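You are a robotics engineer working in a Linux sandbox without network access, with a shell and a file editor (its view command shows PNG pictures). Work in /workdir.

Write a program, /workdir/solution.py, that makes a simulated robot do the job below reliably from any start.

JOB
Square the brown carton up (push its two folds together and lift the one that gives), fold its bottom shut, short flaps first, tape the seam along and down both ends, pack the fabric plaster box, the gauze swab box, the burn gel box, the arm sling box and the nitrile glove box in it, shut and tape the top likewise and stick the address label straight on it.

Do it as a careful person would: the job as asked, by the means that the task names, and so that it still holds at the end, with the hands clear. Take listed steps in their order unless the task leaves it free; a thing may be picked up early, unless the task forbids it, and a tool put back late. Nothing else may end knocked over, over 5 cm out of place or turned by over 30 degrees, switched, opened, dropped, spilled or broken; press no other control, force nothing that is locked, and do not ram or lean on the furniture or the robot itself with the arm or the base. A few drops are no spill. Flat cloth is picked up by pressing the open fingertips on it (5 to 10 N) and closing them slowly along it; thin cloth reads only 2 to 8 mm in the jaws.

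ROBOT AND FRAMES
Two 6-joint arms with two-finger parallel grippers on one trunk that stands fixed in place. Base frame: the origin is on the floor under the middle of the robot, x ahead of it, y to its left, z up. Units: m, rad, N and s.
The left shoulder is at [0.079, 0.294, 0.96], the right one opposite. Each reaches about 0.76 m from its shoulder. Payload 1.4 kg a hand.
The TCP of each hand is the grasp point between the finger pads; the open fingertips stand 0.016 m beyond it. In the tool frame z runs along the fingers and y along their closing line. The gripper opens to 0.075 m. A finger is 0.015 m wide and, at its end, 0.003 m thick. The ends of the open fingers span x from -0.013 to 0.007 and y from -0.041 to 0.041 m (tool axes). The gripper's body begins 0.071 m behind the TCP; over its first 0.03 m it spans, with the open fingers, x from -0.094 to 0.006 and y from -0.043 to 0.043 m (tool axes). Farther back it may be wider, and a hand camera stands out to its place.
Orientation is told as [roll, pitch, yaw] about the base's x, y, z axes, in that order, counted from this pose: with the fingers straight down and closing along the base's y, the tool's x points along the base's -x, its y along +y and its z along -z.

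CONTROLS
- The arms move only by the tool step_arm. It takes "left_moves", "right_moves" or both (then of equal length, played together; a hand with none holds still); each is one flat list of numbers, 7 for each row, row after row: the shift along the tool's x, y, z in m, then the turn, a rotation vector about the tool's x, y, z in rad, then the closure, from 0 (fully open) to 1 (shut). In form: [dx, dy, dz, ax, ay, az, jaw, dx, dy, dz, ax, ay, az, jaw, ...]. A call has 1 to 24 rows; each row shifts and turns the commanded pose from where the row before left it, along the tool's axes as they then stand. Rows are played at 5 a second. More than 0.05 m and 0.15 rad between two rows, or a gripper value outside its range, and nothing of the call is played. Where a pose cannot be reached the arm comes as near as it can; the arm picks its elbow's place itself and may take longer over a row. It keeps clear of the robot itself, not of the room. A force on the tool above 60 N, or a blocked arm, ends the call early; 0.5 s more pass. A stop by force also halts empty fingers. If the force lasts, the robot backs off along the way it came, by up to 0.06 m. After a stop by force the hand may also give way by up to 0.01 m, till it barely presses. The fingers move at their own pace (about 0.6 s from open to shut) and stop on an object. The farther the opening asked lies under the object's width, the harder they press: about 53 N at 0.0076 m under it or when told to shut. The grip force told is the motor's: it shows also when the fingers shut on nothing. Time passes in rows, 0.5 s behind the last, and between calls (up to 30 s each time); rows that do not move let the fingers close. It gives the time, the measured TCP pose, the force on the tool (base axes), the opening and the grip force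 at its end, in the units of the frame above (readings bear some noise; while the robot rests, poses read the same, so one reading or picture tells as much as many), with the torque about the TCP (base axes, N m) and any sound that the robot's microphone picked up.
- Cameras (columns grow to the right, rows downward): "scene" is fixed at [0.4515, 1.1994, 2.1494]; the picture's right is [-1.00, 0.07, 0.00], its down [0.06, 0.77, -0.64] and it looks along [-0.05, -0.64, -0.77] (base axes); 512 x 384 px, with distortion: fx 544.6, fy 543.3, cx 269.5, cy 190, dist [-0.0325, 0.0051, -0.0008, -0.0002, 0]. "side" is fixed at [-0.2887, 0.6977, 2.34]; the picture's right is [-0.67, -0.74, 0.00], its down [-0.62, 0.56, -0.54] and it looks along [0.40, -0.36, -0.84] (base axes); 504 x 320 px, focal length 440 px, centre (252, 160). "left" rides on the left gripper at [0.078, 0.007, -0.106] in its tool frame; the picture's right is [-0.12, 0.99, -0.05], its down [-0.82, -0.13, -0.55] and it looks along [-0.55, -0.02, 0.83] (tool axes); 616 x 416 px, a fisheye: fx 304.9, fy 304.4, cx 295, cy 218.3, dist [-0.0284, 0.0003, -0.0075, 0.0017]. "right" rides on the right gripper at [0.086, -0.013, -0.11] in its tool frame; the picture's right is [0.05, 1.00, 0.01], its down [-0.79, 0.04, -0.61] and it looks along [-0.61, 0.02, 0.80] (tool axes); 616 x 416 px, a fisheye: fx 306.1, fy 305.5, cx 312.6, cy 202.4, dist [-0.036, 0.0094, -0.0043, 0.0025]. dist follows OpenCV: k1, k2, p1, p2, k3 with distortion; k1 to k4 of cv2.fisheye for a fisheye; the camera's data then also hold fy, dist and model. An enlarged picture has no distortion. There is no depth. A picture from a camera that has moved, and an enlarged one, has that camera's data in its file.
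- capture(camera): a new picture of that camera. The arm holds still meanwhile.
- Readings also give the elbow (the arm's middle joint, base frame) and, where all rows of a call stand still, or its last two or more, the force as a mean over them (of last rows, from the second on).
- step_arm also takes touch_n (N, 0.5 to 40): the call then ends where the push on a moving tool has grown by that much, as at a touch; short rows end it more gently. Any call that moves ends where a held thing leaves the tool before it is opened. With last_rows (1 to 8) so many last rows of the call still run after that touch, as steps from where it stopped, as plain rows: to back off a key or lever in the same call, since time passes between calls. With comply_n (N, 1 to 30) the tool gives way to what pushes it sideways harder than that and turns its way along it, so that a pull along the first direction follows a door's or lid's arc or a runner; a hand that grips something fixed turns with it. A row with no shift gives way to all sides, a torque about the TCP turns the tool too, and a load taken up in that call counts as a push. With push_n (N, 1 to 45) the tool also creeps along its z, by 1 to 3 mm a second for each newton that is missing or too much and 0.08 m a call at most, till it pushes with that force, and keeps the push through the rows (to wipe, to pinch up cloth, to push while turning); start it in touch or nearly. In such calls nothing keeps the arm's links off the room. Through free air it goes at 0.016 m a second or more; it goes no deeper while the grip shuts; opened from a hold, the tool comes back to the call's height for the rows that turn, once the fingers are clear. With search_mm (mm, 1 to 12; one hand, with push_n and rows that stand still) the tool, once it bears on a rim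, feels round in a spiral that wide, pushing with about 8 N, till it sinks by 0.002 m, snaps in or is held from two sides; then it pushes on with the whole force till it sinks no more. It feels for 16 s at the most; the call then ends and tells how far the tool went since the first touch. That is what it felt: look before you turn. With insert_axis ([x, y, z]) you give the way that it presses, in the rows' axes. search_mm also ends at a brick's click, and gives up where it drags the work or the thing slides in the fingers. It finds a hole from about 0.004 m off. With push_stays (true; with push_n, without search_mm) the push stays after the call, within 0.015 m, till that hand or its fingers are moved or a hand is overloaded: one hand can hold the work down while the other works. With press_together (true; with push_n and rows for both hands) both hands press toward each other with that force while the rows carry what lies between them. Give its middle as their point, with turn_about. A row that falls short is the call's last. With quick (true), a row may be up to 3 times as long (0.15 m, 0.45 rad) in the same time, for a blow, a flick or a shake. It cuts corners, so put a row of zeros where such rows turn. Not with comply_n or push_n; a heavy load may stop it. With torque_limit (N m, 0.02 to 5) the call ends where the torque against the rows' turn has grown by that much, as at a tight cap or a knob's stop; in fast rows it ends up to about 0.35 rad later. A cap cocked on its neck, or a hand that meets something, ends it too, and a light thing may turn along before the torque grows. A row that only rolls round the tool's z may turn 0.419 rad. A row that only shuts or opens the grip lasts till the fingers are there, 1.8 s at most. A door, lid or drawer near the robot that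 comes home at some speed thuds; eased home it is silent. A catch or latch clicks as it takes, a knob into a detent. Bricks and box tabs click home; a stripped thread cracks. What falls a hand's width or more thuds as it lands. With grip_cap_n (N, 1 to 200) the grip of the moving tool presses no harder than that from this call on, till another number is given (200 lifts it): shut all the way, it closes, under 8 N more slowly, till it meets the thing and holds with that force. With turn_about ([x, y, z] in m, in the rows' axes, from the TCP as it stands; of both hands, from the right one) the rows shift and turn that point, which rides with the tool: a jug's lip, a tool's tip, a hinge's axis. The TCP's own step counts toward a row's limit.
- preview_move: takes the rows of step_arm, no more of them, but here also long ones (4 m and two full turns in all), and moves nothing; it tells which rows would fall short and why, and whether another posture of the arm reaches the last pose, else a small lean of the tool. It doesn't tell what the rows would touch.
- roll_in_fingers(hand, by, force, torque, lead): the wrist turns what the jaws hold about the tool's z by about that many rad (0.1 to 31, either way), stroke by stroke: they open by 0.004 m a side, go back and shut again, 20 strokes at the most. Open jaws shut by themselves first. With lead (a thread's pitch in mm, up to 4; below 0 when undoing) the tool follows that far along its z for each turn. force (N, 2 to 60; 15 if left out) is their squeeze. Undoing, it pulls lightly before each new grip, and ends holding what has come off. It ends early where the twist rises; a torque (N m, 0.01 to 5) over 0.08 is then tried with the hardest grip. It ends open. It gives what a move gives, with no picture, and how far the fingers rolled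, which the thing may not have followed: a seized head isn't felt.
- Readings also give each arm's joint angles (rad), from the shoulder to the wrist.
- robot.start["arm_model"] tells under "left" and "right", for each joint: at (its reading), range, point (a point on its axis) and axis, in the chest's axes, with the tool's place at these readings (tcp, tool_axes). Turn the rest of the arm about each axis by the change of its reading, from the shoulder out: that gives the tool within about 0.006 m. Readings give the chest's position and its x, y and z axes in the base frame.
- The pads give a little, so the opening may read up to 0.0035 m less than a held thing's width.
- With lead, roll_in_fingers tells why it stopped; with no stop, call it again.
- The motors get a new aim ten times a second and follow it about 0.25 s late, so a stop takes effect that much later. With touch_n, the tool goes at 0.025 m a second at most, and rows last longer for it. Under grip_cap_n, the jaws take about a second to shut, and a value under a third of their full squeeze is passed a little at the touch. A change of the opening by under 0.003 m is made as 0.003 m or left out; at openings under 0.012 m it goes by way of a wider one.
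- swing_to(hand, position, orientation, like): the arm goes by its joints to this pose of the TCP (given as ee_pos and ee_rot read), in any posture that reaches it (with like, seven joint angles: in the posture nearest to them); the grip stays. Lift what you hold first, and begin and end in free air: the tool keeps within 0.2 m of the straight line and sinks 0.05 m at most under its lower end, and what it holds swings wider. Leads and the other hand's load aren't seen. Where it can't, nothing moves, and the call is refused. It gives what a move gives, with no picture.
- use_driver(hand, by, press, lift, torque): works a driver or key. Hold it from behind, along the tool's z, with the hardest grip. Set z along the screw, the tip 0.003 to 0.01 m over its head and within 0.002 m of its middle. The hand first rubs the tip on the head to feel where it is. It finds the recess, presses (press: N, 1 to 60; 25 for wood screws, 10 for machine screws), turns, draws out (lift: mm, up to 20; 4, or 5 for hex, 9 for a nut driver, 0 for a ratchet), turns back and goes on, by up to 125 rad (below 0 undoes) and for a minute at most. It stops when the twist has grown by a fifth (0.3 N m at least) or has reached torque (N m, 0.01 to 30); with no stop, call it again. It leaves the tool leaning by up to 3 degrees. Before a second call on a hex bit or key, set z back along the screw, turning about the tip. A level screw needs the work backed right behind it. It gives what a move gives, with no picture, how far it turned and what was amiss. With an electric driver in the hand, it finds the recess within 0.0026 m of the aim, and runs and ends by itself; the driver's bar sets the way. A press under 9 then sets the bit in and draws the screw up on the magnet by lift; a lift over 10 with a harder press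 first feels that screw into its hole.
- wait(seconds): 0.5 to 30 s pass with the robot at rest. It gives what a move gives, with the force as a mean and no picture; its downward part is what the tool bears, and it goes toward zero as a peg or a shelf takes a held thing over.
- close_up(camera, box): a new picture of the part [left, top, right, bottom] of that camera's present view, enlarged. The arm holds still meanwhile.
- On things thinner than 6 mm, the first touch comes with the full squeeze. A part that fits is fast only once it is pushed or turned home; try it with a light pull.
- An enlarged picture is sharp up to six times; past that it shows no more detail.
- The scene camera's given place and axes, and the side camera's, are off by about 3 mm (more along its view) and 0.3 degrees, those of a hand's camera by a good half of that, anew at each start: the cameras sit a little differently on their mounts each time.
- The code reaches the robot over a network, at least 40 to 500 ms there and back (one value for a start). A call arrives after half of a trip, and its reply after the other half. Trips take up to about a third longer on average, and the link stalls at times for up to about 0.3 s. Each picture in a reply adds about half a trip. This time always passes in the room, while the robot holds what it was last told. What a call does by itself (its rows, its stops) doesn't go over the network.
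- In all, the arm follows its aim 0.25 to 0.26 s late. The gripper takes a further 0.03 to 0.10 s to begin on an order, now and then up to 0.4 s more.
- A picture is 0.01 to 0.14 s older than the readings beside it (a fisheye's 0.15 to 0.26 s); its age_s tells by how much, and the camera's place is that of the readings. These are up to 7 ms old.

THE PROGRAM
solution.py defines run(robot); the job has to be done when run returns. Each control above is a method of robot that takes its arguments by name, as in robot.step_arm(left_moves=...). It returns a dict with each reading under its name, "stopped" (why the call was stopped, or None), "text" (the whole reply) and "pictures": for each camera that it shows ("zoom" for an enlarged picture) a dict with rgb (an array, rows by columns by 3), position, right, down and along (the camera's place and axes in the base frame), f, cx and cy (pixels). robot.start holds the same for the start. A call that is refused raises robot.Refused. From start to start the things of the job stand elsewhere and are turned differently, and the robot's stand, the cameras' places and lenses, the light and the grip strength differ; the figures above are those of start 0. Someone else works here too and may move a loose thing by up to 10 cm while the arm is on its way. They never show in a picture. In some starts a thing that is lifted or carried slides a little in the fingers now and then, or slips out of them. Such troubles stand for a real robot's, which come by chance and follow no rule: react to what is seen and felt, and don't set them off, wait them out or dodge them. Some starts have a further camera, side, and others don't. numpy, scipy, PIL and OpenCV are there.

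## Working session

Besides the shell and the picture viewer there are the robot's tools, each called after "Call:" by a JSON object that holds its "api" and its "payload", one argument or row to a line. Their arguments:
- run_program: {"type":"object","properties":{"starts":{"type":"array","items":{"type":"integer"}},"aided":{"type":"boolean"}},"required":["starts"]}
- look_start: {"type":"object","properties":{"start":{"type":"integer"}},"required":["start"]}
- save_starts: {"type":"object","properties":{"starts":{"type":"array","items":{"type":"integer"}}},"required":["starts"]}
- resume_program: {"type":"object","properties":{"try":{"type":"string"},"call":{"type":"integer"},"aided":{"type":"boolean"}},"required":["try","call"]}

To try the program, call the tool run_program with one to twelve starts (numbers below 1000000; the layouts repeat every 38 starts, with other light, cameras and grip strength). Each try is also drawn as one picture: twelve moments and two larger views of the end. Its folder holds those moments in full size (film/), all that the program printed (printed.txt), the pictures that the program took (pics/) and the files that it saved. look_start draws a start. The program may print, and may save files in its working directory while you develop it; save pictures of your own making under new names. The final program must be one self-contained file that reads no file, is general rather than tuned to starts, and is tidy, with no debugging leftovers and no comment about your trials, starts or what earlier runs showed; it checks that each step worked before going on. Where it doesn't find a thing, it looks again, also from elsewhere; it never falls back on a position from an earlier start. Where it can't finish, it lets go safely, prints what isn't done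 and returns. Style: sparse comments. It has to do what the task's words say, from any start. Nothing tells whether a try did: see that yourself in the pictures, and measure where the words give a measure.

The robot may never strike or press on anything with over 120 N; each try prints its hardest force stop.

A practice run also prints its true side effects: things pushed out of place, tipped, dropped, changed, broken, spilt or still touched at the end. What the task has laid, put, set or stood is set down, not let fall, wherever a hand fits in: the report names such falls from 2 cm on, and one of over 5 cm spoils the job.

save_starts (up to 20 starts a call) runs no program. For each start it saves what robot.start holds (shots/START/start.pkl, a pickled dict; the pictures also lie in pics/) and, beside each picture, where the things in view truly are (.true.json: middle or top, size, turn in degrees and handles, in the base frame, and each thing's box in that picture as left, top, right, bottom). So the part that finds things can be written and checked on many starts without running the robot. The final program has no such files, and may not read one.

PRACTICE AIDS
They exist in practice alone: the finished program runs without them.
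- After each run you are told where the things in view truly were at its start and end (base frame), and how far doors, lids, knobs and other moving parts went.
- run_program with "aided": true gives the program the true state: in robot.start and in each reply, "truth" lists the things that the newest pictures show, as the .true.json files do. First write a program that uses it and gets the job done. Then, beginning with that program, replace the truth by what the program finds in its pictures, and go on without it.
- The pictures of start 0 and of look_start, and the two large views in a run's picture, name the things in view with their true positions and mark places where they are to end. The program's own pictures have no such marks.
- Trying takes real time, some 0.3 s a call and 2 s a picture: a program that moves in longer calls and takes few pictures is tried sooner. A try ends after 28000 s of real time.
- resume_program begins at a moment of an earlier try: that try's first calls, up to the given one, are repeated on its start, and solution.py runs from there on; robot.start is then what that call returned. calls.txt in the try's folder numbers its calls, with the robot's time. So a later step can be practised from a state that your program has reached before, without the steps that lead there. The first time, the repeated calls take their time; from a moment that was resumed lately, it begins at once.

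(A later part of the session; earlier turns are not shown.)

```bash
cd /workdir && cat src/60_carton.py src/90_run.py
```

```text
# ---------------------------------------------------------------- turning the carton

CLASP = 6.0
LEVEL_AXES = np.array([turn(Z, bearing) @ turn(Y, np.pi / 2 + dip) @ turn(Z, roll) for bearing, dip, roll
                       in product(np.arange(-2.4, 2.41, 0.12), (0, 0.09, 0.18), np.arange(24) * np.pi / 12)])


class Mouth:
    """The upper end of a standing carton as the robot faces it: its walls' names, its middle and its axes."""

    def __init__(self, carton):
        self.end = TOP if carton.T[2, 2] > 0 else BOTTOM
        self.right, self.left = sorted(("left", "right"), key=lambda name: carton.wall(name)[0][:3, 1] @ (-0.5, 1, 0))
        self.along = unit(carton.T[:3, 0] * (1, 1, 0)) * (1 if self.left == "right" else -1)
        self.out = np.cross(self.along, Z)
        self.near, self.far = sorted(("front", "back"), key=lambda name: carton.wall(name)[0][:3, 1] @ self.out)
        self.middle = np.mean([carton.flap(name, self.end)[0][:3, 3] for name in (self.near, self.far)], axis=0) + CARD / 2 * Z
        self.carton = carton

    def place(self, along=0.0, out=0.0, up=0.0):
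        return self.middle + along * self.along + out * self.out + up * Z

    def ground(self):
        """A level frame on the table under the carton, with x away from the robot."""
        return pose((*self.middle[:2], lowest(self.carton)), aim(Z, self.out))

    def moved_to(self, ground):
        return replace(self.carton, T=ground @ inv(self.ground()) @ self.carton.T)

    def fold(self, name):
        return self.carton.folds.get((name, self.end), 0.0)

    def folded(self, short, *long):
        """The carton with its short flaps, which wedge it square, and, if given, its near and its far flap at these angles."""
        carton = self.carton.squared(np.interp(short, (0, 0.4, 0.8, 1.3), (1, 0.4, 0.17, 0.055)))
        return carton.folded(self.end, left=short, right=short, **dict(zip((self.near, self.far), long)))

    def flaps(self, *names):
        return [(name, self.end) for name in names or WALLS]

    def doubt(self, place, folds):
        return doubt(place, self.carton.play, *(folds, 0.02)[::-self.end])


def standing(carton, ground, end):
    """The carton stood on a level frame with that end up; what is now its upper wall faces the robot."""
    return resting(carton, ground @ pose(axes=aim(end * Z, end * Y * (-1 if carton.T[2, 1] < -0.5 else 1))), ground[2, 3])


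def carton_balls(carton):
    """Balls along the carton's outermost edges."""
    return np.vstack([placed(T, string((-length / 2, 0, z), (length / 2, 0, z), 0.004, 6))
                      for T, length in (carton.flap(*flap) for flap in FLAPS) for z in (0, FLAP)])


def choose_ground(bench, balls, room, liking, check, what):
    """Find a level frame that has room for the balls and passes a check. Returns what the check gives for it."""
    grounds = bench.places(rad(np.arange(-20, 71, 5)), 0.016)
    rim = np.c_[turn(Z, np.arange(12) * np.pi / 6) @ X * (HALF_WIDTH, HALF, 0), np.zeros(12)]
    margin = bench.margin(placed(grounds, rim)).min(axis=1).clip(None, 0.06)
    usable = (margin > 0.012) & (np.abs(grounds[:, 1, 3]) < 0.35) & (grounds[:, 0, 3] < 0.58)
    grounds = grounds[usable]
    clear = clearance(placed(grounds, balls), room[1:] + TRUNK, 0.06)
    cost = 6 * (1 - margin[usable] / 0.06) ** 2 + 8 * (1 - clear / 0.06) ** 2 + 100 * (clear < 0.009)
    grounds, cost = grounds[cost < 100], cost[cost < 100]
    cost += liking(grounds)
    for _ in range(min(np.sum(cost < 100), 60)):
        k = cost.argmin()
        try:
            return check(grounds[k])
        except NoRoom:
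            cost += 3 * np.exp(-(effort(grounds, grounds[k]) / 0.04) ** 2)
            cost[k] = np.inf
    raise NoRoom("there is no room to " + what)


def effort(grounds, start):
    """How far a carton's ends have to go between level frames."""
    return norm((grounds - start)[..., :3, 3]) + 0.15 * norm((grounds - start)[..., :3, 0])


def clasp_way(hand, stages, spot, room):
    """Aims that press shut fingertips on an end wall from stage to stage. They hold only while the hand is about level."""
    name, stations, pushes = max(("left", "right"), key=lambda wall: stages[0].wall(wall)[0][1, 1] * hand.side), [], []
    for stage in stages:
        wall = stage.panels()[name]
        pushes.append(-wall.T[:3, 1])
        axes = LEVEL_AXES[LEVEL_AXES[:, :, 2] @ pushes[-1] > 0.4]
        corners = np.where(axes.mT @ pushes[-1] > 0, (0.007, 0.003, 0.016), (-0.008, -0.003, 0.016))
        T = touching(at(wall.T, (stage.T[:3, :3] @ spot) @ wall.T[:3, :3] * (1, 0, 1) + CARD / 2 * Y), axes, corners)
        T = T[(hand.joints(T)[1] > 0.05) & (hand.joints(shifted(T, -0.015 * pushes[-1]))[1] > 0.03)]
        T = T[clearance(placed(T, tool_balls(0)), [wall]) > -0.0005]
        stations.append((T, room + TRUNK + stage.blocks(*WALLS)))
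    way = feasible(*best_way(hand, stations, 0), "clasp the carton")
    return [Aim(T, 0, CLASP * push) for T, push in zip(way, pushes)]


def clasp_ways(rig, stages, spot, room):
    swept = clearance(np.array([carton_balls(stage) for stage in stages[1:]]), room[1:] + TRUNK)
    feasible(None, 100 * (swept.min() < 0.008), "move the carton")
    return {hand: clasp_way(hand, stages, spot, room) for hand in rig.hands}, stages[-1]


def clasp(rig, bench, ways, end):
    """Move the carton between both hands; it can swing about the line between them."""
    start = bench.carton
    for hand, way in ways.items():
        reach(rig, hand, shifted(way[0].T, -0.015 * unit(way[0].push)), bench.room(), 0, way=Z - way[0].push)
    bench.confirm(start)
    rig.move({hand: [way[0].T, way[0]] for hand, way in ways.items()}, 0.04)
    rig.move({hand: way[1:] for hand, way in ways.items()}, 0.045, 0.3, rest=2)
    rig.move({hand: [way[-1].T, shifted(way[-1].T, -0.015 * unit(way[-1].push))] for hand, way in ways.items()}, 0.04)
    bench.note(end)
    for hand, way in ways.items():
        withdraw(rig, hand, bench.room(), way=Z - way[-1].push)
    stand_clear(rig, bench)
    bench.find(end, start, spread=doubt(0.01, start.play))


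def near_side(carton):
    return -0.055 * Mouth(carton).out @ carton.T[:3, :3]


def swivel(rig, bench):
    """Push the standing carton's left end away till the right hand can get at its right end. Returns its mouth."""
    for room in ([], [], bench.room(Carton)):
        mouth = Mouth(bench.carton)
        if not passes(clasp_way, rig.right, [mouth.carton.varied(vec(0, 0, 0, 0 if room else 0.1))], near_side(mouth.carton), room):
            shove(rig, bench, mouth.carton, mouth.place(0.085, -HALF_WIDTH - 0.014, -0.04), 0.075 * turn(Z, -0.15) @ mouth.out, 0, 0.9,
                  turned(mouth.carton.T, mouth.place(-0.1), Z, -0.33))
    return Mouth(bench.carton)


def tip_over(rig, bench, goal):
    """Lift the standing carton by its near side, so that it rolls on to its far wall, where it can be stood on the goal."""
    mouth, room = swivel(rig, bench), bench.room(Carton)
    carton, start, spot = mouth.carton, mouth.ground(), near_side(mouth.carton)
    rolled = [inv(start) @ resting(carton, turned(carton.T, at(carton.T, spot), mouth.along, angle), bench.table).T
              for angle in rad([0, 15, 32, 46, 70, 80, 90])]
    rolled = [shifted(T, vec(0.009 * k, 0, lift)) for k, (T, lift) in enumerate(zip(rolled, (0, 0, 0.005, 0.025, 0.04, 0.015, 0)))]

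    def check(ground):
        stages = [replace(carton, T=between(start, ground, share) @ T) for share, T in zip((0, 0.05, 0.15, 0.4, 0.75, 1, 1), rolled)]
        rolling_way(rig, stages[-1], standing(stages[-1], goal, -mouth.end), room)
        return clasp_ways(rig, stages, spot, room)

    balls = carton_balls(replace(carton, T=rolled[-1]))
    clasp(rig, bench, *choose_ground(bench, balls, room, lambda grounds: 30 * effort(grounds, goal), check, "turn the carton over"))


def rolling_way(rig, lying, upright, room):
    """A hand and poses that stand a lying carton up: pinch the upper flap, lift, and roll half a turn about the slanting fingers."""
    end, name = Mouth(upright).end, max(WALLS, key=lambda wall: lying.wall(wall)[0][2, 1])
    best = (None, np.inf)
    for hand, slant, flip in product(rig.hands[::-1], np.arange(-0.6, 0.61, 0.15), (0, np.pi)):
        hold = pose((0, 0, FLAP - 0.028), turn(Y, slant) @ DOWN @ turn(Z, flip))
        hold[2, 3] += 0.09 * max(hold[2, 0] - 0.25, 0)  # the flap's corner has to stay out of the fingers' roots
        held = placed(inv(lying.flap(name, end, -0.2)[0] @ hold), carton_balls(lying.folded(end, **{name: -0.2})))
        bends = np.arange(0.25, 1.0, 0.1)
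        first, last = (carton.flap(name, end, -bends)[0] @ hold for carton in (lying, upright))
        open_ones = pose(at(lying.flap(name, end)[0], hold[:3, 3]), first[:, :3, :3])
        taking = unease(hand, first, room + TRUNK, 0.014) + unease(hand, open_ones, room + TRUNK, 0.06) + 4 * bends ** 2
        leaving = (unease(hand, last, room + TRUNK, 0.05) + 4 * bends ** 2)[:5]
        before, ends = open_ones[taking.argmin()], (first[taking.argmin()], last[leaving.argmin()])
        total = 3 * slant ** 2 + taking.min() + leaving.min()
        if total > min(best[1], 100):
            continue
        axes = hand.tool(np.linspace(*hand.joints(np.array(ends))[0], 13))[:, :3, :3]
        places = np.linspace(ends[0][:3, 3], ends[1][:3, 3], 13)
        for back, clear in product((0, 0.04, 0.08), (0.04, 0.08, 0.11)):
            way = pose(places - back * unit(ends[0][:3, 2] * (1, 1, 0)), axes)
            way[:, 2, 3] += np.maximum(lowest(lying) + clear - placed(way, held)[..., 2].min(axis=1), 0)
            free = clearance(placed(way, held), room + TRUNK, 0.04).min()
            cost = total + unease(hand, way, room + TRUNK, 0).max() + 10 * (back + clear) + 10 * (1 - free / 0.04) ** 2
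            best = min(best, ((hand, [before, ends[0], *way, ends[1]]), cost + 100 * (free < 0.01)), key=lambda plan: plan[1])
    return feasible(*best, "stand the carton up")


def stand_up(rig, bench, ground, end):
    lying = bench.carton
    upright = standing(lying, ground, end)
    hand, (before, *way) = rolling_way(rig, lying, upright, bench.room(Carton))
    hover(rig, hand, before, bench.room(), 0.06)
    bench.confirm(lying)
    reach(rig, hand, before, bench.room(), 0.06)
    rig.go(hand, Aim(between(before, way[0], 0.5), 0.03), Aim(way[0], 0.014), speed=0.03)
    pinch_card(rig, hand, 30)
    rig.go(hand, *way[1:-1], shifted(way[-1], 0.014 * Z), speed=0.1, spin=0.5)
    bench.note(upright)
    set_down(rig, hand, 0.016)
    rig.grip(hand, 0.05)
    withdraw(rig, hand, bench.room())
    stand_clear(rig, bench)
    bench.find(upright, lying, spread=Mouth(upright).doubt(0.014, 0.1))


def pinch_card(rig, hand, force=200):
    if not 0.3 * CARD < rig.grip(hand, 0, force) < 2.5 * CARD:
        raise Failed("a flap was not gripped")


def slide(rig, bench, liking, avoided=(), check_mouth=None):
    """Slide the standing carton to a place that is liked, between both hands."""
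    mouth, room = swivel(rig, bench), bench.room(Carton)
    start, spot = mouth.ground(), 0.028 * Z

    def check(ground):
        if check_mouth:
            check_mouth(Mouth(mouth.moved_to(ground)))
        return clasp_ways(rig, [mouth.moved_to(T) for T in between(start, ground, np.linspace(0, 1, 5))], spot, room)

    balls = carton_balls(mouth.moved_to(pose()))
    clasp(rig, bench, *choose_ground(bench, balls, [*room, *avoided], liking, check, "move the carton"))


def stand(rig, bench, ground, end):
    """Get the carton to stand near a level frame, with that end up."""
    for _ in range(6):
        axis = bench.carton.T[:3, 2] * end
        if abs(axis[2]) < 0.7:
            stand_up(rig, bench, ground, end if axis[0] < 0 else -end)
        elif axis[2] < 0:
            tip_over(rig, bench, ground)
        elif passes(check_flaps, rig, Mouth(bench.carton), bench.room(Carton)):
            return
        else:
            slide(rig, bench, lambda grounds: 200 * effort(grounds, ground), (), partial(check_flaps, rig, room=bench.room(Carton)))
    raise Failed("the carton does not stand as it should")


# ---------------------------------------------------------------- the job

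def steps_of(rig, bench, layout):
    """The job's steps, each with its words."""
    def shutting(end, word):
        return [("fold the %s's short flaps" % word, lambda: fold_short_flaps(rig, bench, layout.folding[end], end)),
                ("fold the %s's long flaps" % word, lambda: fold_long_flaps(rig, bench, layout.taping[end], layout.folding[end])),
                ("tape the " + word, lambda: tape_seam(rig, bench, layout.taping[end], layout.folding[end]))]

    return [("make room", layout.make_room), ("lay the tape gun ready", layout.ready_gun),
            ("square the carton", layout.square_up), ("make room", layout.make_room),
            ("stand the carton up", lambda: stand(rig, bench, layout.folding[BOTTOM], BOTTOM)), *shutting(BOTTOM, "bottom"),
            ("make room", layout.make_room), ("turn the carton over", lambda: stand(rig, bench, layout.folding[TOP], TOP)),
            *[("pack the boxes", lambda: pack_one(rig, bench))] * len(BOXES), *shutting(TOP, "top"),
            *[("stick the label on", partial(step, rig, bench)) for step in (take_label, stick_label, press_label)],
            ("put the tape gun back", layout.return_gun), ("take the hands away", lambda: stand_clear(rig, bench))]


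def persist(rig, bench, step):
    """Do a step; after a mishap let go, look at the table again and try anew, with smaller margins where room was lacking."""
    mishaps = balks = bench.slack = 0
    while True:
        TRUNK[:] = eased(TRUNK, -0.006 * balks - TRUNK[0].slack)
        try:
            if mishaps:
                bench.review()
            return step()
        except Failed as trouble:
            mishaps += 0.5 if isinstance(trouble, Moved) else 1
            balks += isinstance(trouble, Balked)
            bench.slack += 0.003 * isinstance(trouble, NoRoom)
            print("trouble:", trouble)
            let_go(rig, bench)
            if mishaps >= 5:
                raise


def run(robot):
    rig, undone = Rig(robot), ["the whole job"]
    try:
        bench = Bench(rig, *survey(rig))
        persist(rig, bench, lambda: bring_within_reach(rig, bench))
        steps = steps_of(rig, bench, Layout(rig, bench))
        undone = [words for words, _ in steps]
        for _, step in steps:
            persist(rig, bench, step)
            undone.pop(0)
        print("The job is done.")
    except (Failed, robot.Refused) as trouble:
        print("Stopped, because %s. Not done: %s." % (trouble, ", ".join(dict.fromkeys(undone))))
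```

```bash
cd /workdir && cat src/65_flaps.py src/85_layout.py
```

```text
# ---------------------------------------------------------------- flaps

SHANK = vec(-0.008, 0, -0.004)
STRADDLE = 0.06
SHORT_STEPS = np.linspace(0, 1, 11)
FAR_FOLDS, NEAR_FOLDS = rad(vec(0, 15, 30, 45, 55, 63, 70)), rad(np.arange(0, 91, 10))


def dipped(direction, dip):
    return direction * np.cos(dip) - Z * np.sin(dip)


def short_flap_way(hand, mouth, room, neighbours, last=rad(135)):
    """Aims that fold a short flap far past flat, since it springs back. The fingers straddle its edge, so that a pad bears on it."""
    name = getattr(mouth, hand.name)
    folds = np.interp(SHORT_STEPS, (0, 1), (mouth.fold(name) - rad(10), last))
    # An open tube tends back toward flat, which jams the flaps; fingers that start nearer its folds and move across keep it square.
    skews = np.clip(0.055 * (rad(94) - mouth.carton.shear), 0, 0.008) * (mouth.end == BOTTOM) * np.interp(SHORT_STEPS, (0.1, 0.4), (1, 0))
    flaps, inward = [mouth.folded(fold).flap(name, mouth.end)[0] for fold in folds], -mouth.folded(FLAT).wall(name)[0][:3, 1]
    dips, leans, twists = np.array(list(product(np.arange(0.6, 2.2, 0.15), np.arange(-1.05, 1.06, 0.15), np.arange(-2, 3) / 4))).T
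    axes = turn(Z, twists) @ turn(inward, leans) @ turn(np.cross(Z, inward), dips) @ aim(inward, np.cross(Z, inward))
    holds = touching((0, 0, 0), axes, (0, -STRADDLE / 2, 0.016))[:, None] @ pose(axes=turn(Z, (0, np.pi)))
    stations = []
    for flap, fold, skew, neighbour in zip(flaps, folds, skews, neighbours):
        tip_first = (dips < max(fold, 1.4)) & (axes[:, :, 2] @ flap[:3, 1] < -np.cos(1.1 + max(1.2 - fold, 0)))
        spot = at(flap, (-skew, CARD / 2, np.interp(fold, (1.3, 2.1), (0.06, 0.044)))) - 0.012 * mouth.out
        T = shifted(holds[tip_first & (np.abs(twists) <= max(fold / 2, 0))].reshape(-1, 4, 4), spot)
        stations.append((T, [*room, *TRUNK, neighbour, *eased(mouth.folded(fold).blocks(), 0.008)]))
    way = feasible(*best_way(hand, stations, STRADDLE), "fold the short flaps")
    return [Aim(T, STRADDLE, -3.5 * (step > 0) * flap[:3, 1]) for T, flap, step in zip(way, flaps, SHORT_STEPS)]


def half_space(hand, mouth):
    return [Block(pose(mouth.place(0.1 * hand.side, 0, 0.25), aim(Z, mouth.along)), (0.2, 0.28, 0.42))] * len(SHORT_STEPS)


def short_flap_ways(rig, mouth, room):
    """Both hands' aims that fold both short flaps at once, so that the carton stays put."""
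    left, right = rig.hands
    way = short_flap_way(right, mouth, room, half_space(left, mouth))
    return {left: short_flap_way(left, mouth, room, [right.obstacle(goal.T, STRADDLE) for goal in way]), right: way}


def braced_ways(hand, other, mouth, room):
    """Both hands' aims that fold one short flap, while the other hand's fingertips back the opposite wall."""
    way, inward = short_flap_way(hand, mouth, room, half_space(other, mouth), rad(105)), hand.side * mouth.along
    T = touching(mouth.place(up=-0.02) - (HALF + 0.007) * inward, facing(dipped(inward, 0.7), 0.7))
    costs = unease(other, T, room + TRUNK + mouth.carton.blocks(*WALLS, slack=0.004), 0)
    T = feasible(T[costs.argmin()], costs.min(), "back the carton")
    return {hand: way, other: [Aim(shifted(T, 0.005 * (step > 0) * inward), 0, max(-0.7 * goal.push @ inward, 0) * inward)
                               for goal, step in zip(way, SHORT_STEPS)]}


def press_short_flaps(rig, bench, ways):
    mouth = Mouth(bench.carton)
    for hand, way in ways.items():
        hover(rig, hand, way[0].T, bench.room(), way[0].gap, way=Z)
    seen = bench.confirm(mouth.carton).T @ inv(mouth.carton.T)
    ways = {hand: [replace(goal, T=seen @ goal.T) for goal in way] for hand, way in ways.items()}
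    for hand, way in ways.items():
        reach(rig, hand, way[0].T, bench.room(), way[0].gap, way=Z)
    done = rig.lead({hand: way[1:] for hand, way in ways.items()}, 3, lag=0.03)
    rig.call("wait", seconds=10)
    rig.move({hand: [goal.T for goal in way[done:2:-1] + way[2:3]] for hand, way in ways.items()}, 0.06)
    bench.note(mouth.folded(1.3))
    for hand in rig.hands:
        withdraw(rig, hand, bench.room() + [Block(mouth.ground(), 2 * vec(HALF_WIDTH, LENGTH, mouth.middle[2] + 0.06 - bench.table))], way=Z)
    stand_clear(rig, bench)
    bench.find(mouth.folded(1.35), mouth.folded(0.7), spread=mouth.doubt(0.01, 0.14))


def fold_short_flaps(rig, bench, ground, end):
    """A flap that is far behind the other is first brought up alone, or the carton would slide away."""
    for _ in range(3):
        stand(rig, bench, ground, end)
        mouth, room = Mouth(bench.carton), bench.room(Carton)
        behind, ahead = sorted(rig.hands, key=lambda hand: mouth.fold(getattr(mouth, hand.name)))
        alone = mouth.fold(getattr(mouth, behind.name)) < min(mouth.fold(getattr(mouth, ahead.name)) - 0.25, 0.8)
        press_short_flaps(rig, bench, braced_ways(behind, ahead, mouth, room) if alone else short_flap_ways(rig, mouth, room))
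        if min(bench.gauge(mouth.flaps("left", "right"))) > (1.1 if end == BOTTOM else 0.9):
            return
    raise Failed("a short flap does not stay folded")


def edge_way(hand, mouth, folds, obstacles, askew=0.36):
    """Aims that bear the near flap down with the fingers lying across its edge."""
    stations = []
    for fold in folds:
        carton = mouth.folded(FLAT, fold, 0.8)
        edge = at(carton.flap(mouth.near, mouth.end)[0], FLAP * Z)
        T = touching(edge + 0.05 * Z, facing(dipped(mouth.out, max(fold - 0.7, 0)), askew), SHANK)
        for _ in range(8):
            T = shifted(T, -clearance(placed(T, tool_balls(0)), [carton.panels()[mouth.near, mouth.end]])[:, None] * Z)
        stations.append((T, obstacles + TRUNK + carton.blocks(*mouth.flaps(mouth.near), slack=0.01)))
    way = feasible(*best_way(hand, stations, 0, room=0.01), "fold the near flap")
    leans = np.maximum(0.38 - folds / 3, 0)
    forces = np.minimum(0.35, folds - folds[0]) / (FLAP * np.sin(folds + leans))
    return [Aim(T, 0, force * dipped(mouth.out, FLAT - lean), SHANK) for T, lean, force in zip(way, leans, forces)]


def over_short_flaps(mouth, up):
    """The right hand's pose with its tips over one short flap, its heel over the other and its wrist away from the far flap."""
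    axes = turn(mouth.along, rad(-10)) @ turn(Z, rad(-9)) @ aim(dipped(mouth.along, rad(51)), Z)
    return touching(mouth.place(0.06, -0.005, up), axes, (-0.006, 0, 0.016))


def far_holds(mouth, flap):
    return pinches(at(flap, 0.058 * Z) + 0.095 * mouth.along, flap[:3, 1], 0.06)


def far_flap_way(rig, mouth, room):
    """Poses of the left hand as it folds the far flap in a pinch, beside the right hand."""
    left, right = rig.hands
    folds = np.maximum(FAR_FOLDS, mouth.fold(mouth.far))
    swept = [mouth.folded(FLAT, 0, fold).panels()[mouth.far, mouth.end] for fold in FAR_FOLDS[:3]]
    holding = np.array([over_short_flaps(mouth, up) for up in (-0.007, 0.05)])
    feasible(None, unease(right, holding, room + TRUNK + swept, 0).max(), "hold the short flaps")
    flaps = mouth.carton.flap(mouth.far, mouth.end, folds)[0]
    holds = inv(flaps[0]) @ far_holds(mouth, flaps[0])
    costs = np.array([unease(left, flap @ holds, [*room, *TRUNK, right.obstacle(over_short_flaps(mouth, 0.07 * (fold > 0.8)), 0),
                                                  *mouth.folded(1.8, 0, fold).blocks(*mouth.flaps(mouth.far))], CARD)
                      for flap, fold in zip(flaps, folds)])
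    k = np.argmin(costs[:5].sum(axis=0) + np.minimum(costs[5:], 8).sum(axis=0))
    return feasible(flaps @ holds[k], costs[:5, k].max(), "take hold of the far flap")[costs[:, k] < 100]


def check_flaps(rig, mouth, room):
    """Raises NoRoom unless the flaps can be folded where the carton stands. Returns the left hand's hold on the far flap."""
    wedged = Mouth(Mouth(mouth.folded(FLAT)).folded(0, 0, 0))
    hold = far_flap_way(rig, wedged, room)[3]
    edge_way(rig.right, wedged, NEAR_FOLDS[::3], room + [rig.left.obstacle(hold, CARD)])
    short_flap_ways(rig, Mouth(mouth.folded(0, 0, 0)), room)
    return hold


def fold_near_flap(rig, bench, way):
    """The left hand bears the far flap down on the short flaps, so that they let the near flap pass."""
    left, right = rig.hands
    mouth = Mouth(bench.carton)
    plan = right, mouth, NEAR_FOLDS, bench.room(Carton) + [left.obstacle()]
    aims = edge_way(*plan) if passes(edge_way, *plan) else edge_way(*plan, 0.6)
    aims += aims[-1:]
    reach(rig, right, shifted(aims[0].T, 0.012 * Z), bench.room(), 0, way=Z)
    rig.go(left, *[Aim(T, 0, -5 * Z) for T in way], speed=0.05, spin=0.3)
    holds = [way[-1]] * 4 + [between(way[-1], way[0], 0.5)] + [way[0]] * len(aims)
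    rig.lead({right: aims, left: [Aim(T, 0, -4 * Z - goal.push * (0.6, 0.6, 0)) for T, goal in zip(holds, aims)]}, 3)
    rig.go(left, way[0])
    rig.call("wait", seconds=4)
    rig.go(right, *[goal.T for goal in aims[:3:-1]], shifted(aims[4].T, 0.03 * Z), speed=0.05)
    folded = bench.note(mouth.folded(FLAT, 0.85, 0.8))
    make_way(rig, right, bench.room() + mouth.carton.blocks())
    bench.note(bench.glance(folded, spread=mouth.doubt(0.006, 0.1)) or folded)
    bench.gauge(mouth.flaps(mouth.near))


def fold_long_flaps(rig, bench, ground, by_way_of):
    """The right hand keeps the short flaps down till the far flap has passed over them. Then the carton is drawn to a level frame."""
    left, right = rig.hands
    if not passes(far_flap_way, rig, Mouth(bench.carton), bench.room(Carton)):
        stand(rig, bench, by_way_of, Mouth(bench.carton).end)
    mouth = Mouth(bench.carton)
    way = far_flap_way(rig, mouth, bench.room(Carton))
    hover(rig, left, way[0], bench.room(), 0.05)
    bench.confirm(mouth.carton)
    reach(rig, left, way[0], bench.room(), 0.05)
    pinch_card(rig, left)
    if max(mouth.fold(mouth.near), mouth.fold(mouth.far)) < 0.5:
        reach(rig, right, over_short_flaps(mouth, 0.035), bench.room(), 0, way=Z)
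        rig.go(right, Aim(over_short_flaps(mouth, -0.007), 0, -1.5 * Z), speed=0.04)
    rig.go(left, *[Aim(T, 0, -3 * Z) for T in way[1:4]], speed=0.05, spin=0.3)
    begun = bench.note(mouth.folded(FLAT, mouth.fold(mouth.near), 0.8))
    withdraw(rig, right, bench.room(), way=Z)
    bench.note(bench.glance(begun, spread=mouth.doubt(0.005, 0.08)) or begun)
    for _ in range(3):
        if Mouth(bench.carton).fold(mouth.near) < 0.62:
            fold_near_flap(rig, bench, way[3:])
    if Mouth(bench.carton).fold(mouth.near) < 0.45:
        raise Failed("the near flap does not stay folded")
    draw_along(rig, bench, ground, 0.58 * FAR_FOLDS[len(way) - 1])


def draw_along(rig, bench, ground, far):
    """Draw the carton to a level frame by its far flap and let that spring back to an angle."""
    mouth, left = Mouth(bench.carton), rig.left
    drag = between(mouth.ground(), ground, np.linspace(0.2, 1, 5)) @ inv(mouth.ground()) @ left.T
    rig.go(left, *drag[left.joints(drag)[1] > 0.02], speed=0.06, spin=0.3)
    rig.settle(left, 0.003)
    rig.grip(left, 0.025)
    mouth = Mouth(mouth.moved_to(ground))
    bench.note(mouth.folded(1.45, 0.85, far))
    withdraw(rig, left, bench.room())
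    stand_clear(rig, bench)
    bench.find(bench.carton, spread=mouth.doubt(0.009, 0.14))
    if min(bench.gauge(mouth.flaps(mouth.near, mouth.far))) < 0.35:
        raise Failed("a long flap does not stay folded")


def draw_again(rig, bench, ground):
    mouth, left, room = Mouth(bench.carton), rig.left, bench.room(Carton) + TRUNK
    holds = far_holds(mouth, mouth.carton.flap(mouth.far, mouth.end)[0])
    costs = unease(left, holds, room + mouth.folded(1.8, 1.2).blocks(*mouth.flaps(mouth.far)), 0.03)
    costs += unease(left, ground @ inv(mouth.ground()) @ holds, room, CARD)
    hold = feasible(holds[costs.argmin()], costs.min(), "take hold of the far flap")
    hover(rig, left, hold, bench.room(), 0.03)
    bench.confirm(mouth.carton)
    reach(rig, left, hold, bench.room(), 0.03)
    pinch_card(rig, left)
    draw_along(rig, bench, ground, mouth.fold(mouth.far))


# ---------------------------------------------------------------- sharing out the table

def crowded(grounds, zone, things):
    """For each level frame, how many of the things lie in a zone that is built over it."""
    return sum(clearance(placed(inv(grounds) @ thing.T, thing.balls()), [zone]) < 0.004 for thing in things)


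class Layout:
    """Where the carton is to stand for each piece of work, and where the gun lies meanwhile."""

    def __init__(self, rig, bench):
        self.rig, self.bench = rig, bench
        self.fixed = bench.room(Carton, GUN, *BOXES)
        self.folding, self.taping = {}, {}
        bench.zones = {Carton.name: []}
        for end in (BOTTOM, TOP):
            mouth = Mouth(standing(Carton(pose()).sealed(BOTTOM) if end == TOP else Carton(pose()), pose(), end))
            self.taping[end] = self.place_taping(Mouth(mouth.folded(FLAT, FLAT, FLAT)))
            self.folding[end] = self.place_folding(mouth, self.taping[end])
        self.packing = Mouth(mouth.moved_to(self.folding[TOP]))
        bench.zones[Carton.name] += self.packing.carton.blocks()
        self.keep_squaring_free(self.place_squaring(self.fixed))
        if not passes(self.place_gun, [box for box in bench.boxes if grasp_costs(rig, box, box.T, bench.room(box)).min() < 100]):
            self.place_gun(bench.boxes)

    def place(self, balls, liking, check, reach):
        zone = Block(pose(), 2 * vec(HALF_WIDTH + 0.025, HALF + reach, 0.06))
        middle = self.bench.carton.folds_at().mean(axis=0)
        ground = choose_ground(self.bench, balls, self.fixed, lambda grounds: liking(grounds) + 8 * np.abs(grounds[:, 1, 3] - middle[1])
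                               + crowded(grounds, zone, self.bench.boxes), check, "work on the carton")
        self.bench.zones[Carton.name].append(replace(zone, T=ground))
        return ground

    def place_taping(self, mouth, most=3.5):
        left, right = self.rig.hands
        stations, askew = gun_stations(mouth), nudged(pose(), (-0.006, 0.006, 0, 0.06))

        def liking(grounds):
            T = grounds[:, None] @ np.array([*stations, askew @ stations[5]]) @ GUN.holds()[0][FOR_TAPING, None, None]
            near_trunk = np.minimum(unease(right, T[:, :, [5, -1]], TRUNK, 0.02, 0.02), (1e4, 5)).sum(axis=2)
            taping = (unease(right, T[:, :, :-1], [], None).max(axis=2) + near_trunk).min(axis=0)
            holding = unease(left, grounds @ touching(mouth.place(0.03, 0.01, 0.05), flap_holding_axes(mouth)), [], None)
            on_gun = crowded(grounds, Block(pose(), 2 * vec(HALF_WIDTH, HALF, 0.1)), [self.bench.gun]) * (mouth.end == TOP)
            yaw_lacks = rad(55) + 2 * (grounds[:, 1, 3] + 0.05) - np.arcsin(grounds[:, 1, 0])
            return taping + 2 * holding + 3 * on_gun + 8 * np.maximum(yaw_lacks, 0) + 100 * (yaw_lacks > 0.45)

        def check(ground):
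            check_taping(self.rig, Mouth(mouth.moved_to(ground)), self.fixed, most)
            return ground

        balls = np.vstack([carton_balls(mouth.carton), *placed(stations[[0, 5]], GUN.balls())])
        try:
            return self.place(balls, liking, check, 0.08 if mouth.end == TOP else 0.025)
        except NoRoom:
            return self.place_taping(feasible(mouth, 10 * most, "tape the carton"), 2 * most)

    def place_folding(self, mouth, taping, leeway=0.01):
        errors = np.array([nudged(pose(), error) for error in ((0, 0, 0, 0), (0.012, 0.012, 0, -0.1), (0.012, -0.012, 0, 0.1))])

        def liking(grounds):
            holding = unease(self.rig.right, grounds[:, None] @ errors @ over_short_flaps(mouth, 0.02), [], None)
            return holding[:, 0] + np.minimum(holding[:, 1:], 4).sum(axis=1) + 15 * effort(grounds, taping)

        def check(ground):
            check_flaps(self.rig, Mouth(mouth.moved_to(nudged(ground, leeway * vec(-1, -1, 0, 5)))), self.fixed)
            hold = check_flaps(self.rig, Mouth(mouth.moved_to(ground)), self.fixed)
            drag = between(ground, taping, (0.5, 1)) @ inv(ground) @ hold
            return feasible(ground, unease(self.rig.left, drag, self.fixed + TRUNK, CARD).max(), "draw the carton along")

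        try:
            return self.place(carton_balls(mouth.carton), liking, check, 0.035)
        except NoRoom:
            return self.place_folding(feasible(mouth, 100 * (not leeway), "fold the flaps"), taping, 0)

    def place_squaring(self, room):
        """The flat carton, shifted as little as will let it be squared and stood up."""
        flat = self.bench.carton
        for along, away in sorted(product((0, 0.03, 0.06, 0.09, -0.04, -0.08), (0, 0.03, 0.05, 0.08, -0.04)), key=lambda by: norm(vec(*by) - 0.01)):
            carton = replace(flat, T=flat.T @ pose((along, 0, away)))
            stages = opening_stages(replace(carton, T=carton.T @ pose((-0.004, 0, -0.006))))
            lying = replace(stages[-1], shear=FLAT)
            if (all(fold_way(hand, stages, room)[1] < 100 for hand in self.rig.hands)
                    and passes(rolling_way, self.rig, lying, standing(lying, self.folding[BOTTOM], BOTTOM), room)):
                return carton
        return flat

    def keep_squaring_free(self, flat):
        stages = opening_stages(flat)
        zones = eased(self.bench.carton.blocks() + flat.blocks(), -0.01)
        for hand in self.rig.hands:
            plans = [fold_way(hand, stages, room) for room in (self.bench.room(Carton, GUN), self.fixed)]
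            way, _ = plans[0] if plans[0][-1] < plans[1][-1] + 1.5 else plans[1]
            way.append(shifted(way[0], -0.01 * hand.side * flat.T[:3, 0]))
            zones.append(low_part(Cluster(np.vstack(placed(np.array(way), tool_balls(0)))), self.bench))
        self.bench.zones["squaring"] = zones

    def place_gun(self, loose):
        rig, bench, gun = self.rig, self.bench, self.bench.gun
        first = grasp_costs(rig, gun, gun.T, bench.room(GUN, Carton, *loose))
        place, _, cost = find_place(rig, bench, gun, first, TAPING_GRASPS, bench.room(GUN, *loose) + bench.kept_free(gun), loose)
        self.rest = feasible(place, cost, "turn the tape gun round")
        bench.zones[GUN.name] = eased(replace(gun, T=place).blocks(), -0.012) + [replace(gun, T=place).finger_room]

    def make_room(self):
        """Move the boxes that are in the way or would be out of reach behind the carton, as far as they can be moved now."""
        rig, bench = self.rig, self.bench
        for _, name in product(range(3), [box.name for box in bench.boxes]):
            box = bench.things[name]
            if lies_in(box, bench.kept_free(box)) or grasp_costs(rig, box, box.T, self.fixed + self.packing.carton.blocks()).min() > 100:
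                then = np.min([packing_costs(rig, box, self.packing, slot, {})[1].min(axis=0) for slot in open_slots({})], axis=0)
                passes(put_aside, rig, bench, box, np.minimum(then, then.min() + 5))

    def square_up(self):
        rig, bench = self.rig, self.bench
        if bench.carton.shear < rad(10):
            flat = self.place_squaring(self.fixed + bench.gun.blocks())
            self.keep_squaring_free(flat)
            self.make_room()
            shift_flat(rig, bench, flat.T[:3, 3])
        square(rig, bench)
        del bench.zones["squaring"]

    def ready_gun(self):
        """Lay the gun out of the way, turned so that it can be taken for taping."""
        rig, bench = self.rig, self.bench
        self.make_room()
        if lies_in(replace(GUN, T=self.rest), bench.others(GUN)):
            self.place_gun([])
        bring(rig, bench, GUN, self.rest[None], grasp_costs(rig, GUN, self.rest[None], bench.room(GUN)))

    def return_gun(self):
        rig, bench, home = self.rig, self.bench, self.bench.homes[GUN.name]
        offs = np.array(list(product((0, -0.014, 0.014), (0, -0.014, 0.014), (0,), (0, -0.2, 0.2))))
        places = np.array([nudged(home, off) for off in offs])
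        bench.zones = {}
        for _ in range(3):
            costs = grasp_costs(rig, GUN, places, bench.room(GUN)) + norm(offs * (100, 100, 0, 7))[:, None, None]
            costs[clearance(placed(places, GUN.balls()), bench.others(GUN)) < 0.008] = 1e4
            if costs.min() < 100:
                return bring(rig, bench, GUN, places, costs)
            bench.find(bench.carton)
            start = swivel(rig, bench).ground()
            needed = eased(replace(GUN, T=home).blocks(), -0.01) + [Block(home @ pose(-0.1 * X), vec(0.2, 0.13, 0.2))]
            slide(rig, bench, lambda grounds: 25 * effort(grounds, start), needed)
        raise Failed("the tape gun's place is not free")
```

```bash
cd /workdir && ls runs/152_start415/ && grep -v " SQ " runs/152_start415/log.txt | tail -60 | cut -c1-300; grep -n -i "meet" runs/152_start415/*.txt | cut -c1-500 | head
```

```text
calls.txt
film.png
fit
log.txt
printed.txt
s_448_scene.png
s_574_scene.png
s_631_scene.png
s_666_scene.png
s_703_scene.png
solution.py
true.txt
who.txt
236 SEE carton confirm:181<stand_up:186 sisc 54/88 d 0,0,0/0 sh=92  ERR -4,0,0/0 sh92 
254 SEE carton stand_up:196<stand:223 scsi 42/86 d -13,-6,0/-2 sh=91 
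== 5 fold the bottom's short flaps call 254 t=408 real 815 cpu 91
264 SEE carton confirm:181<press_short_flaps:60 sisc 46/88 d 0,0,0/0 sh=91  ERR -3,3,0/0 sh90 
294 SEE carton press_short_flaps:71<fold_short_flaps:81 scsi 50/75 d 3,-3,0/0 sh=89 lb=82 rb=80
296 GAUGE fold_short_flaps:82 lb=82(84?) rb=80(82?)
== 6 fold the bottom's long flaps call 296 t=486 real 911 cpu 95
301 SEE carton confirm:181<fold_long_flaps:166 siscle 50/58 d 0,0,0/0 sh=89 lb=82 rb=81 ERR -3,1,0/0 sh89 
315 SEE carton fold_long_flaps:175 sile 45/76 d 4,2,1/1 sh=88 fb=43 lb=88 rb=92 ERR -3,3,1/0 sh88 rb=84
338 SEE carton fold_near_flap:154 sile 49/52 d -5,-1,1/-1 sh=88 bb=51 fb=43 lb=89 rb=88 ERR -3,4,2/0 sh87 
340 GAUGE fold_near_flap:155 bb=51(50)
349 SEE carton draw_along:195<fold_long_flaps:181 scsi 52/81 d 4,-2,0/0 sh=87 bb=51 fb=39 lb=81 rb=80
351 GAUGE draw_along:196 bb=51(50?) fb=39(39?)
== 7 tape the bottom call 351 t=581 real 1085 cpu 100
356 SEE tape gu confirm:181<take:48 scri 60/92 d 0,-3,0/0 ERR [-2 -1 -1]/0 tilt0
371 SEE tape gu see_held:198<lay_strip:182 si 45/85 d -2,-1,2/1 ERR [-2 -4 -4]/8 tilt91
381 SEE carton confirm:181<hold_long_flaps:154 sisc 52/84 d 0,0,0/0 sh=87 bb=50 fb=38 lb=81 rb=80 ERR -3,0,0/0 sh87 rb=88 lb=88
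392 SEE carton hold_long_flaps:158<lay_strip:184 sisc 53/92 d -2,-4,0/0 sh=87 bb=90 fb=89 lb=90 rb=90 ERR -4,0,0/0 sh87 
394 GAUGE hold_long_flaps:159 bb=90(90) fb=89(90)
404 roll 0 True 7 calls off [ 2 -1  0]
416 roll 1 True 8 calls off [ 2 -1  2]
439 roll 1 True 20 calls off [ 2 -1  3]
447 TEXT reach:181<brace:167<lay_strip:196 left hand OOR: row 11 (row 11: the arm would meet the other arm; short by 0.008 m and 0.017 rad)
447 TROUBLE a pose was out of reach play:220<reach:181<brace:167<lay_strip:196<tape_seam:211<persist:29
456 SEE tape gu see_held:198<park:220 sisc 48/92 d 0,1,1/0 ERR [-3  0  1]/0 tilt91
457 SOUND snap
458 MISS tape gu see_held:198<lay:80  0/0 d 0,0,0/0 
458 MISS tape gu see_held:200<lay:80  0/0 d 0,0,0/0 
471 SEE carton review:209 scsi 43/78 d 0,2,0/0 sh=87 bb=84 fb=86 lb=90 rb=88
473 GAUGE review:211 fb=79(90?) rb=88(90?) bb=84(90?) lb=90(90?)
482 SEE tape gu confirm:181<take:48 scri 61/94 d 2,-7,0/1 ERR [-2 -1 -1]/0 tilt0
496 SEE tape gu see_held:198<lay_strip:182 si 44/93 d 0,-2,3/1 ERR [-2 -2 -3]/17 tilt91
504 SEE carton confirm:181<hold_long_flaps:154 sisc 49/85 d 0,0,0/0 sh=87 bb=84 fb=78 lb=90 rb=88 ERR -4,1,0/0 sh87 fb=90 bb=90
515 SEE carton hold_long_flaps:158<lay_strip:184 sisc 48/84 d 1,-2,0/0 sh=87 bb=89 fb=89 lb=89 rb=90 ERR -4,0,0/0 sh87 
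517 GAUGE hold_long_flaps:159 bb=81(90) fb=89(90)
529 roll 0 True 8 calls off [ 5 -3  0]
541 roll 1 True 8 calls off [ 5 -3  9]
565 roll 1 True 21 calls off [ 5 -3  9]
573 TEXT reach:181<brace:167<lay_strip:196 left hand OOR: row 9 (row 9: the arm would meet the other arm; short by 0.005 m and 0.017 rad)
573 TROUBLE a pose was out of reach play:220<reach:181<brace:167<lay_strip:196<tape_seam:211<persist:29
582 SEE tape gu see_held:198<park:220 sisc 44/97 d 6,1,-4/0 ERR [-3  1  2]/-1 tilt92
583 SOUND snap
584 MISS tape gu see_held:198<lay:80  0/0 d 0,0,0/0 
584 MISS tape gu see_held:200<lay:80  0/0 d 0,0,0/0 
600 SEE carton review:209 scsi 43/74 d 9,-6,0/0 sh=87 bb=84 fb=86 lb=90 rb=88
602 GAUGE review:211 fb=77(90?) rb=88(90?) bb=84(90?) lb=90(90?)
619 SEE carton confirm:181<clasp:111 siri 48/86 d 0,-1,-1/0 sh=87 bb=84 fb=77 lb=90 rb=88 ERR -4,0,-1/0 sh87 fb=90 bb=90
630 SEE carton clasp:119<slide:215 scsi 41/66 d 1,3,0/4 sh=87 bb=85 fb=77 lb=90 rb=88
630 TROUBLE there is no room to take hold of the far flap draw_again:205<tape_seam:210<persist:29
638 SEE carton review:209 scsi 42/66 d 0,-1,0/0 sh=87 bb=87 fb=86 lb=90 rb=87
640 GAUGE review:211 fb=86(90?) rb=87(90?) bb=87(90?) lb=90(90?)
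654 SEE carton confirm:181<clasp:111 sile 48/68 d 0,-1,-1/0 sh=87 bb=88 fb=87 lb=90 rb=87 ERR -4,0,0/0 sh87 
665 SEE carton clasp:119<slide:215 scsi 44/66 d -2,2,0/0 sh=87 bb=87 fb=87 lb=90 rb=87
665 TROUBLE there is no room to take hold of the far flap draw_again:205<tape_seam:210<persist:29
673 SEE carton review:209 scsi 42/60 d 0,-1,0/0 sh=87 bb=88 fb=90 lb=90 rb=84 bt=2
675 GAUGE review:211 fb=90(90?) rb=84(90?) bb=88(90?) lb=90(90?)
691 SEE carton confirm:181<clasp:111 sile 50/69 d 0,-1,0/0 sh=87 bb=89 fb=90 lb=90 rb=84 bt=2 ERR -4,0,0/0 sh87 rb=90
702 SEE carton clasp:119<slide:215 scsi 44/60 d 0,2,0/0 sh=87 bb=89 fb=90 lb=90 rb=84
702 TROUBLE there is no room to take hold of the far flap draw_again:205<tape_seam:210<persist:29
FAILED there is no room to take hold of the far flap draw_again:205<tape_seam:210<persist:29 
runs/152_start415/log.txt:16:163 SQ meet l gap 8.8 h 5.1 ac -4 F -2.3,5.4 | r gap 12.1 h 3.0 ac -6 F -0.6,-2.7 | dist 20.9
runs/152_start415/log.txt:17:164 SQ meet l gap 8.8 h 5.0 ac -4 F -2.3,5.4 | r gap 10.9 h 10.5 ac -6 F -0.3,-1.0 | dist 19.7
runs/152_start415/log.txt:18:165 SQ meet l gap 8.8 h 5.0 ac -4 F -2.3,5.4 | r gap 7.4 h 10.4 ac -6 F -0.3,-0.9 | dist 16.1
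runs/152_start415/log.txt:19:166 SQ meet l gap 8.8 h 5.0 ac -4 F -2.3,5.4 | r gap 4.6 h 10.0 ac -6 F -0.1,-0.3 | dist 13.4
runs/152_start415/log.txt:20:167 SQ meet l gap 8.8 h 5.0 ac -4 F -2.3,5.4 | r gap 1.6 h 10.7 ac -5 F -0.3,-1.1 | dist 10.4
runs/152_start415/log.txt:21:168 SQ meet l gap 8.8 h 5.0 ac -4 F -2.3,5.4 | r gap -1.5 h 11.1 ac -4 F -0.4,-1.4 | dist 7.3
runs/152_start415/log.txt:22:169 SQ meet l gap 8.8 h 5.0 ac -4 F -2.3,5.4 | r gap -2.3 h 11.2 ac -4 F -0.2,-0.9 | dist 6.5
runs/152_start415/log.txt:23:170 SQ meet l gap 8.8 h 5.0 ac -4 F -2.3,5.4 | r gap -2.1 h 10.2 ac -4 F 0.1,-0.0 | dist 6.7
runs/152_start415/log.txt:24:171 SQ meet l gap 8.8 h 5.0 ac -4 F -2.3,5.4 | r gap -4.8 h 10.2 ac -5 F 0.2,0.1 | dist 3.9
runs/152_start415/log.txt:25:172 SQ meet l gap 8.8 h 5.0 ac -4 F -2.3,5.4 | r gap -8.4 h 9.9 ac -4 F -0.2,-1.2 | dist 0.4
```

```bash
cd /workdir && sed -n 440,452p runs/152_start415/calls.txt | cut -c1-400; head -14 runs/152_start415/log.txt | cut -c1-300; dev/tru 152_start415 443 448 | cut -c1-400; cat dev/t_dry.py | head -80
```

```text
440 706.1 s step_arm
441 707.1 s step_arm
442 708.2 s step_arm
443 709.2 s step_arm
444 710.6 s step_arm
445 712.1 s step_arm
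446 716.4 s step_arm
447 719.2 s step_arm
448 719.3 s close_up
449 720.2 s step_arm
450 722.1 s step_arm
451 723.3 s step_arm
452 724.2 s swing_to
layout 51,-1,25 51,3,60 52,-1,25 52,-1,55 47,-32,-60
== 0 make room call 66 t=58 real 312 cpu 57
70 SEE nitrile confirm:181<take:48 lesi 71/92 d 0,1,0/1 ERR [-4  2  1]/0 tilt0
75 GENTLE est 45.0 got 45.9 4.7N tries 1
79 SEE nitrile see_held:198<lay:80 le 73/85 d -1,2,3/0 ERR [-4  3  2]/0 tilt0
94 SEE fabric  confirm:181<take:48 sisc 67/67 d 0,2,0/0 ERR [-4  1 -2]/0 tilt0
105 GENTLE est 46.6 got 47.5 8.2N tries 1
111 SEE fabric  see_held:198<lay:80 siscri 52/48 d -1,-1,1/-1 ERR [-2 -1 -4]/-1 tilt2
== 1 lay the tape gun ready call 123 t=163 real 457 cpu 67
126 SEE tape gu confirm:181<take:48 sisc 58/92 d 0,1,0/-1 ERR [-3  0 -1]/-1 tilt0
138 SEE tape gu see_held:198<lay:80 si 63/65 d 0,1,-1/0 ERR [-3  0  0]/0 tilt1
== 2 square the carton call 148 t=193 real 509 cpu 68
160 SEE carton confirm:181<__init__:63 siri 45/96 d 1,0,0/0 sh=1  ERR -3,0,0/0 sh2 
161 SQ plant l gap 9.4 h 3.8 ac 0 F -0.2,0.2 | r gap 13.3 h 2.7 ac 1 F -0.3,-1.2 | table 7.3 13.9
443 hover:94 sh=87 bb=90 fb=90 lb=90 rb=90 mid [514 29 927] yaw 60 tilt 0 |r[256 18 136][269 18 118] F[0.7 -0.6 0. ]
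444 travel:139 sh=87 bb=90 fb=90 lb=90 rb=90 mid [514 29 927] yaw 60 tilt 0 |l[555 458 -8][615 449 -8] F[0. 0.4 -0.4]
445 travel:139 sh=87 bb=90 fb=90 lb=90 rb=90 mid [514 29 927] yaw 60 tilt 0 |l[555 458 -8][615 449 -8] F[0. 0.4 -0.4]
446 travel:149 sh=87 bb=90 fb=90 lb=90 rb=90 mid [514 29 926] yaw 60 tilt 0 |l[38 85 62][94 64 61] F[-1.5 -1. -1.1]
447 reach:181 sh=87 bb=90 fb=90 lb=90 rb=90 mid [514 29 927] yaw 60 tilt 0 |l[-23 50 30][33 28 30] F[-0.7 0.4 0.2]
from lib import *
def g(T): return '%d,%d,%d'%(*(T[:2,3]*100).round(),round(np.degrees(yaw_of(T[:,0]))))
def dry(st,upto=99,J=None):
    w=IdealBench(st,J); b=w.rig; t0=time.time(); NOTES.clear(); out=''; words='layout'; lay_=None
    try:
        bring_within_reach(b,w); lay_=Layout(b,w); out=' '.join(g(T) for T in (lay_.folding[-1],lay_.taping[-1],lay_.folding[1],lay_.taping[1],lay_.rest))
        for k,(words,step) in enumerate(steps_of(b,w,lay_)[:upto]):
            pickle.dump((b,w,lay_,k),open(f'/tmp/dry_{st}.pkl','wb')); step()
        res='OK'; out=''
    except Failed as e: res='FAIL %s: %s @%s'%(words,str(e).replace('there is no room to ','NR '),where(e))+(' '+tried())*('choose_ground' in where(e))
    print(st,out,res,b.n,'%ds'%(time.time()-t0),*sorted(set(n.split('<')[0]+n[-9:] for n in NOTES))[:3],flush=True)
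if __name__=='__main__':
    from multiprocessing import Pool
    with Pool(int(os.environ.get("P",2)),maxtasksperchild=1) as p: p.starmap(dry,[(st,int(sys.argv[2]) if len(sys.argv)>2 else 99) for st in eval(sys.argv[1])],1)
```

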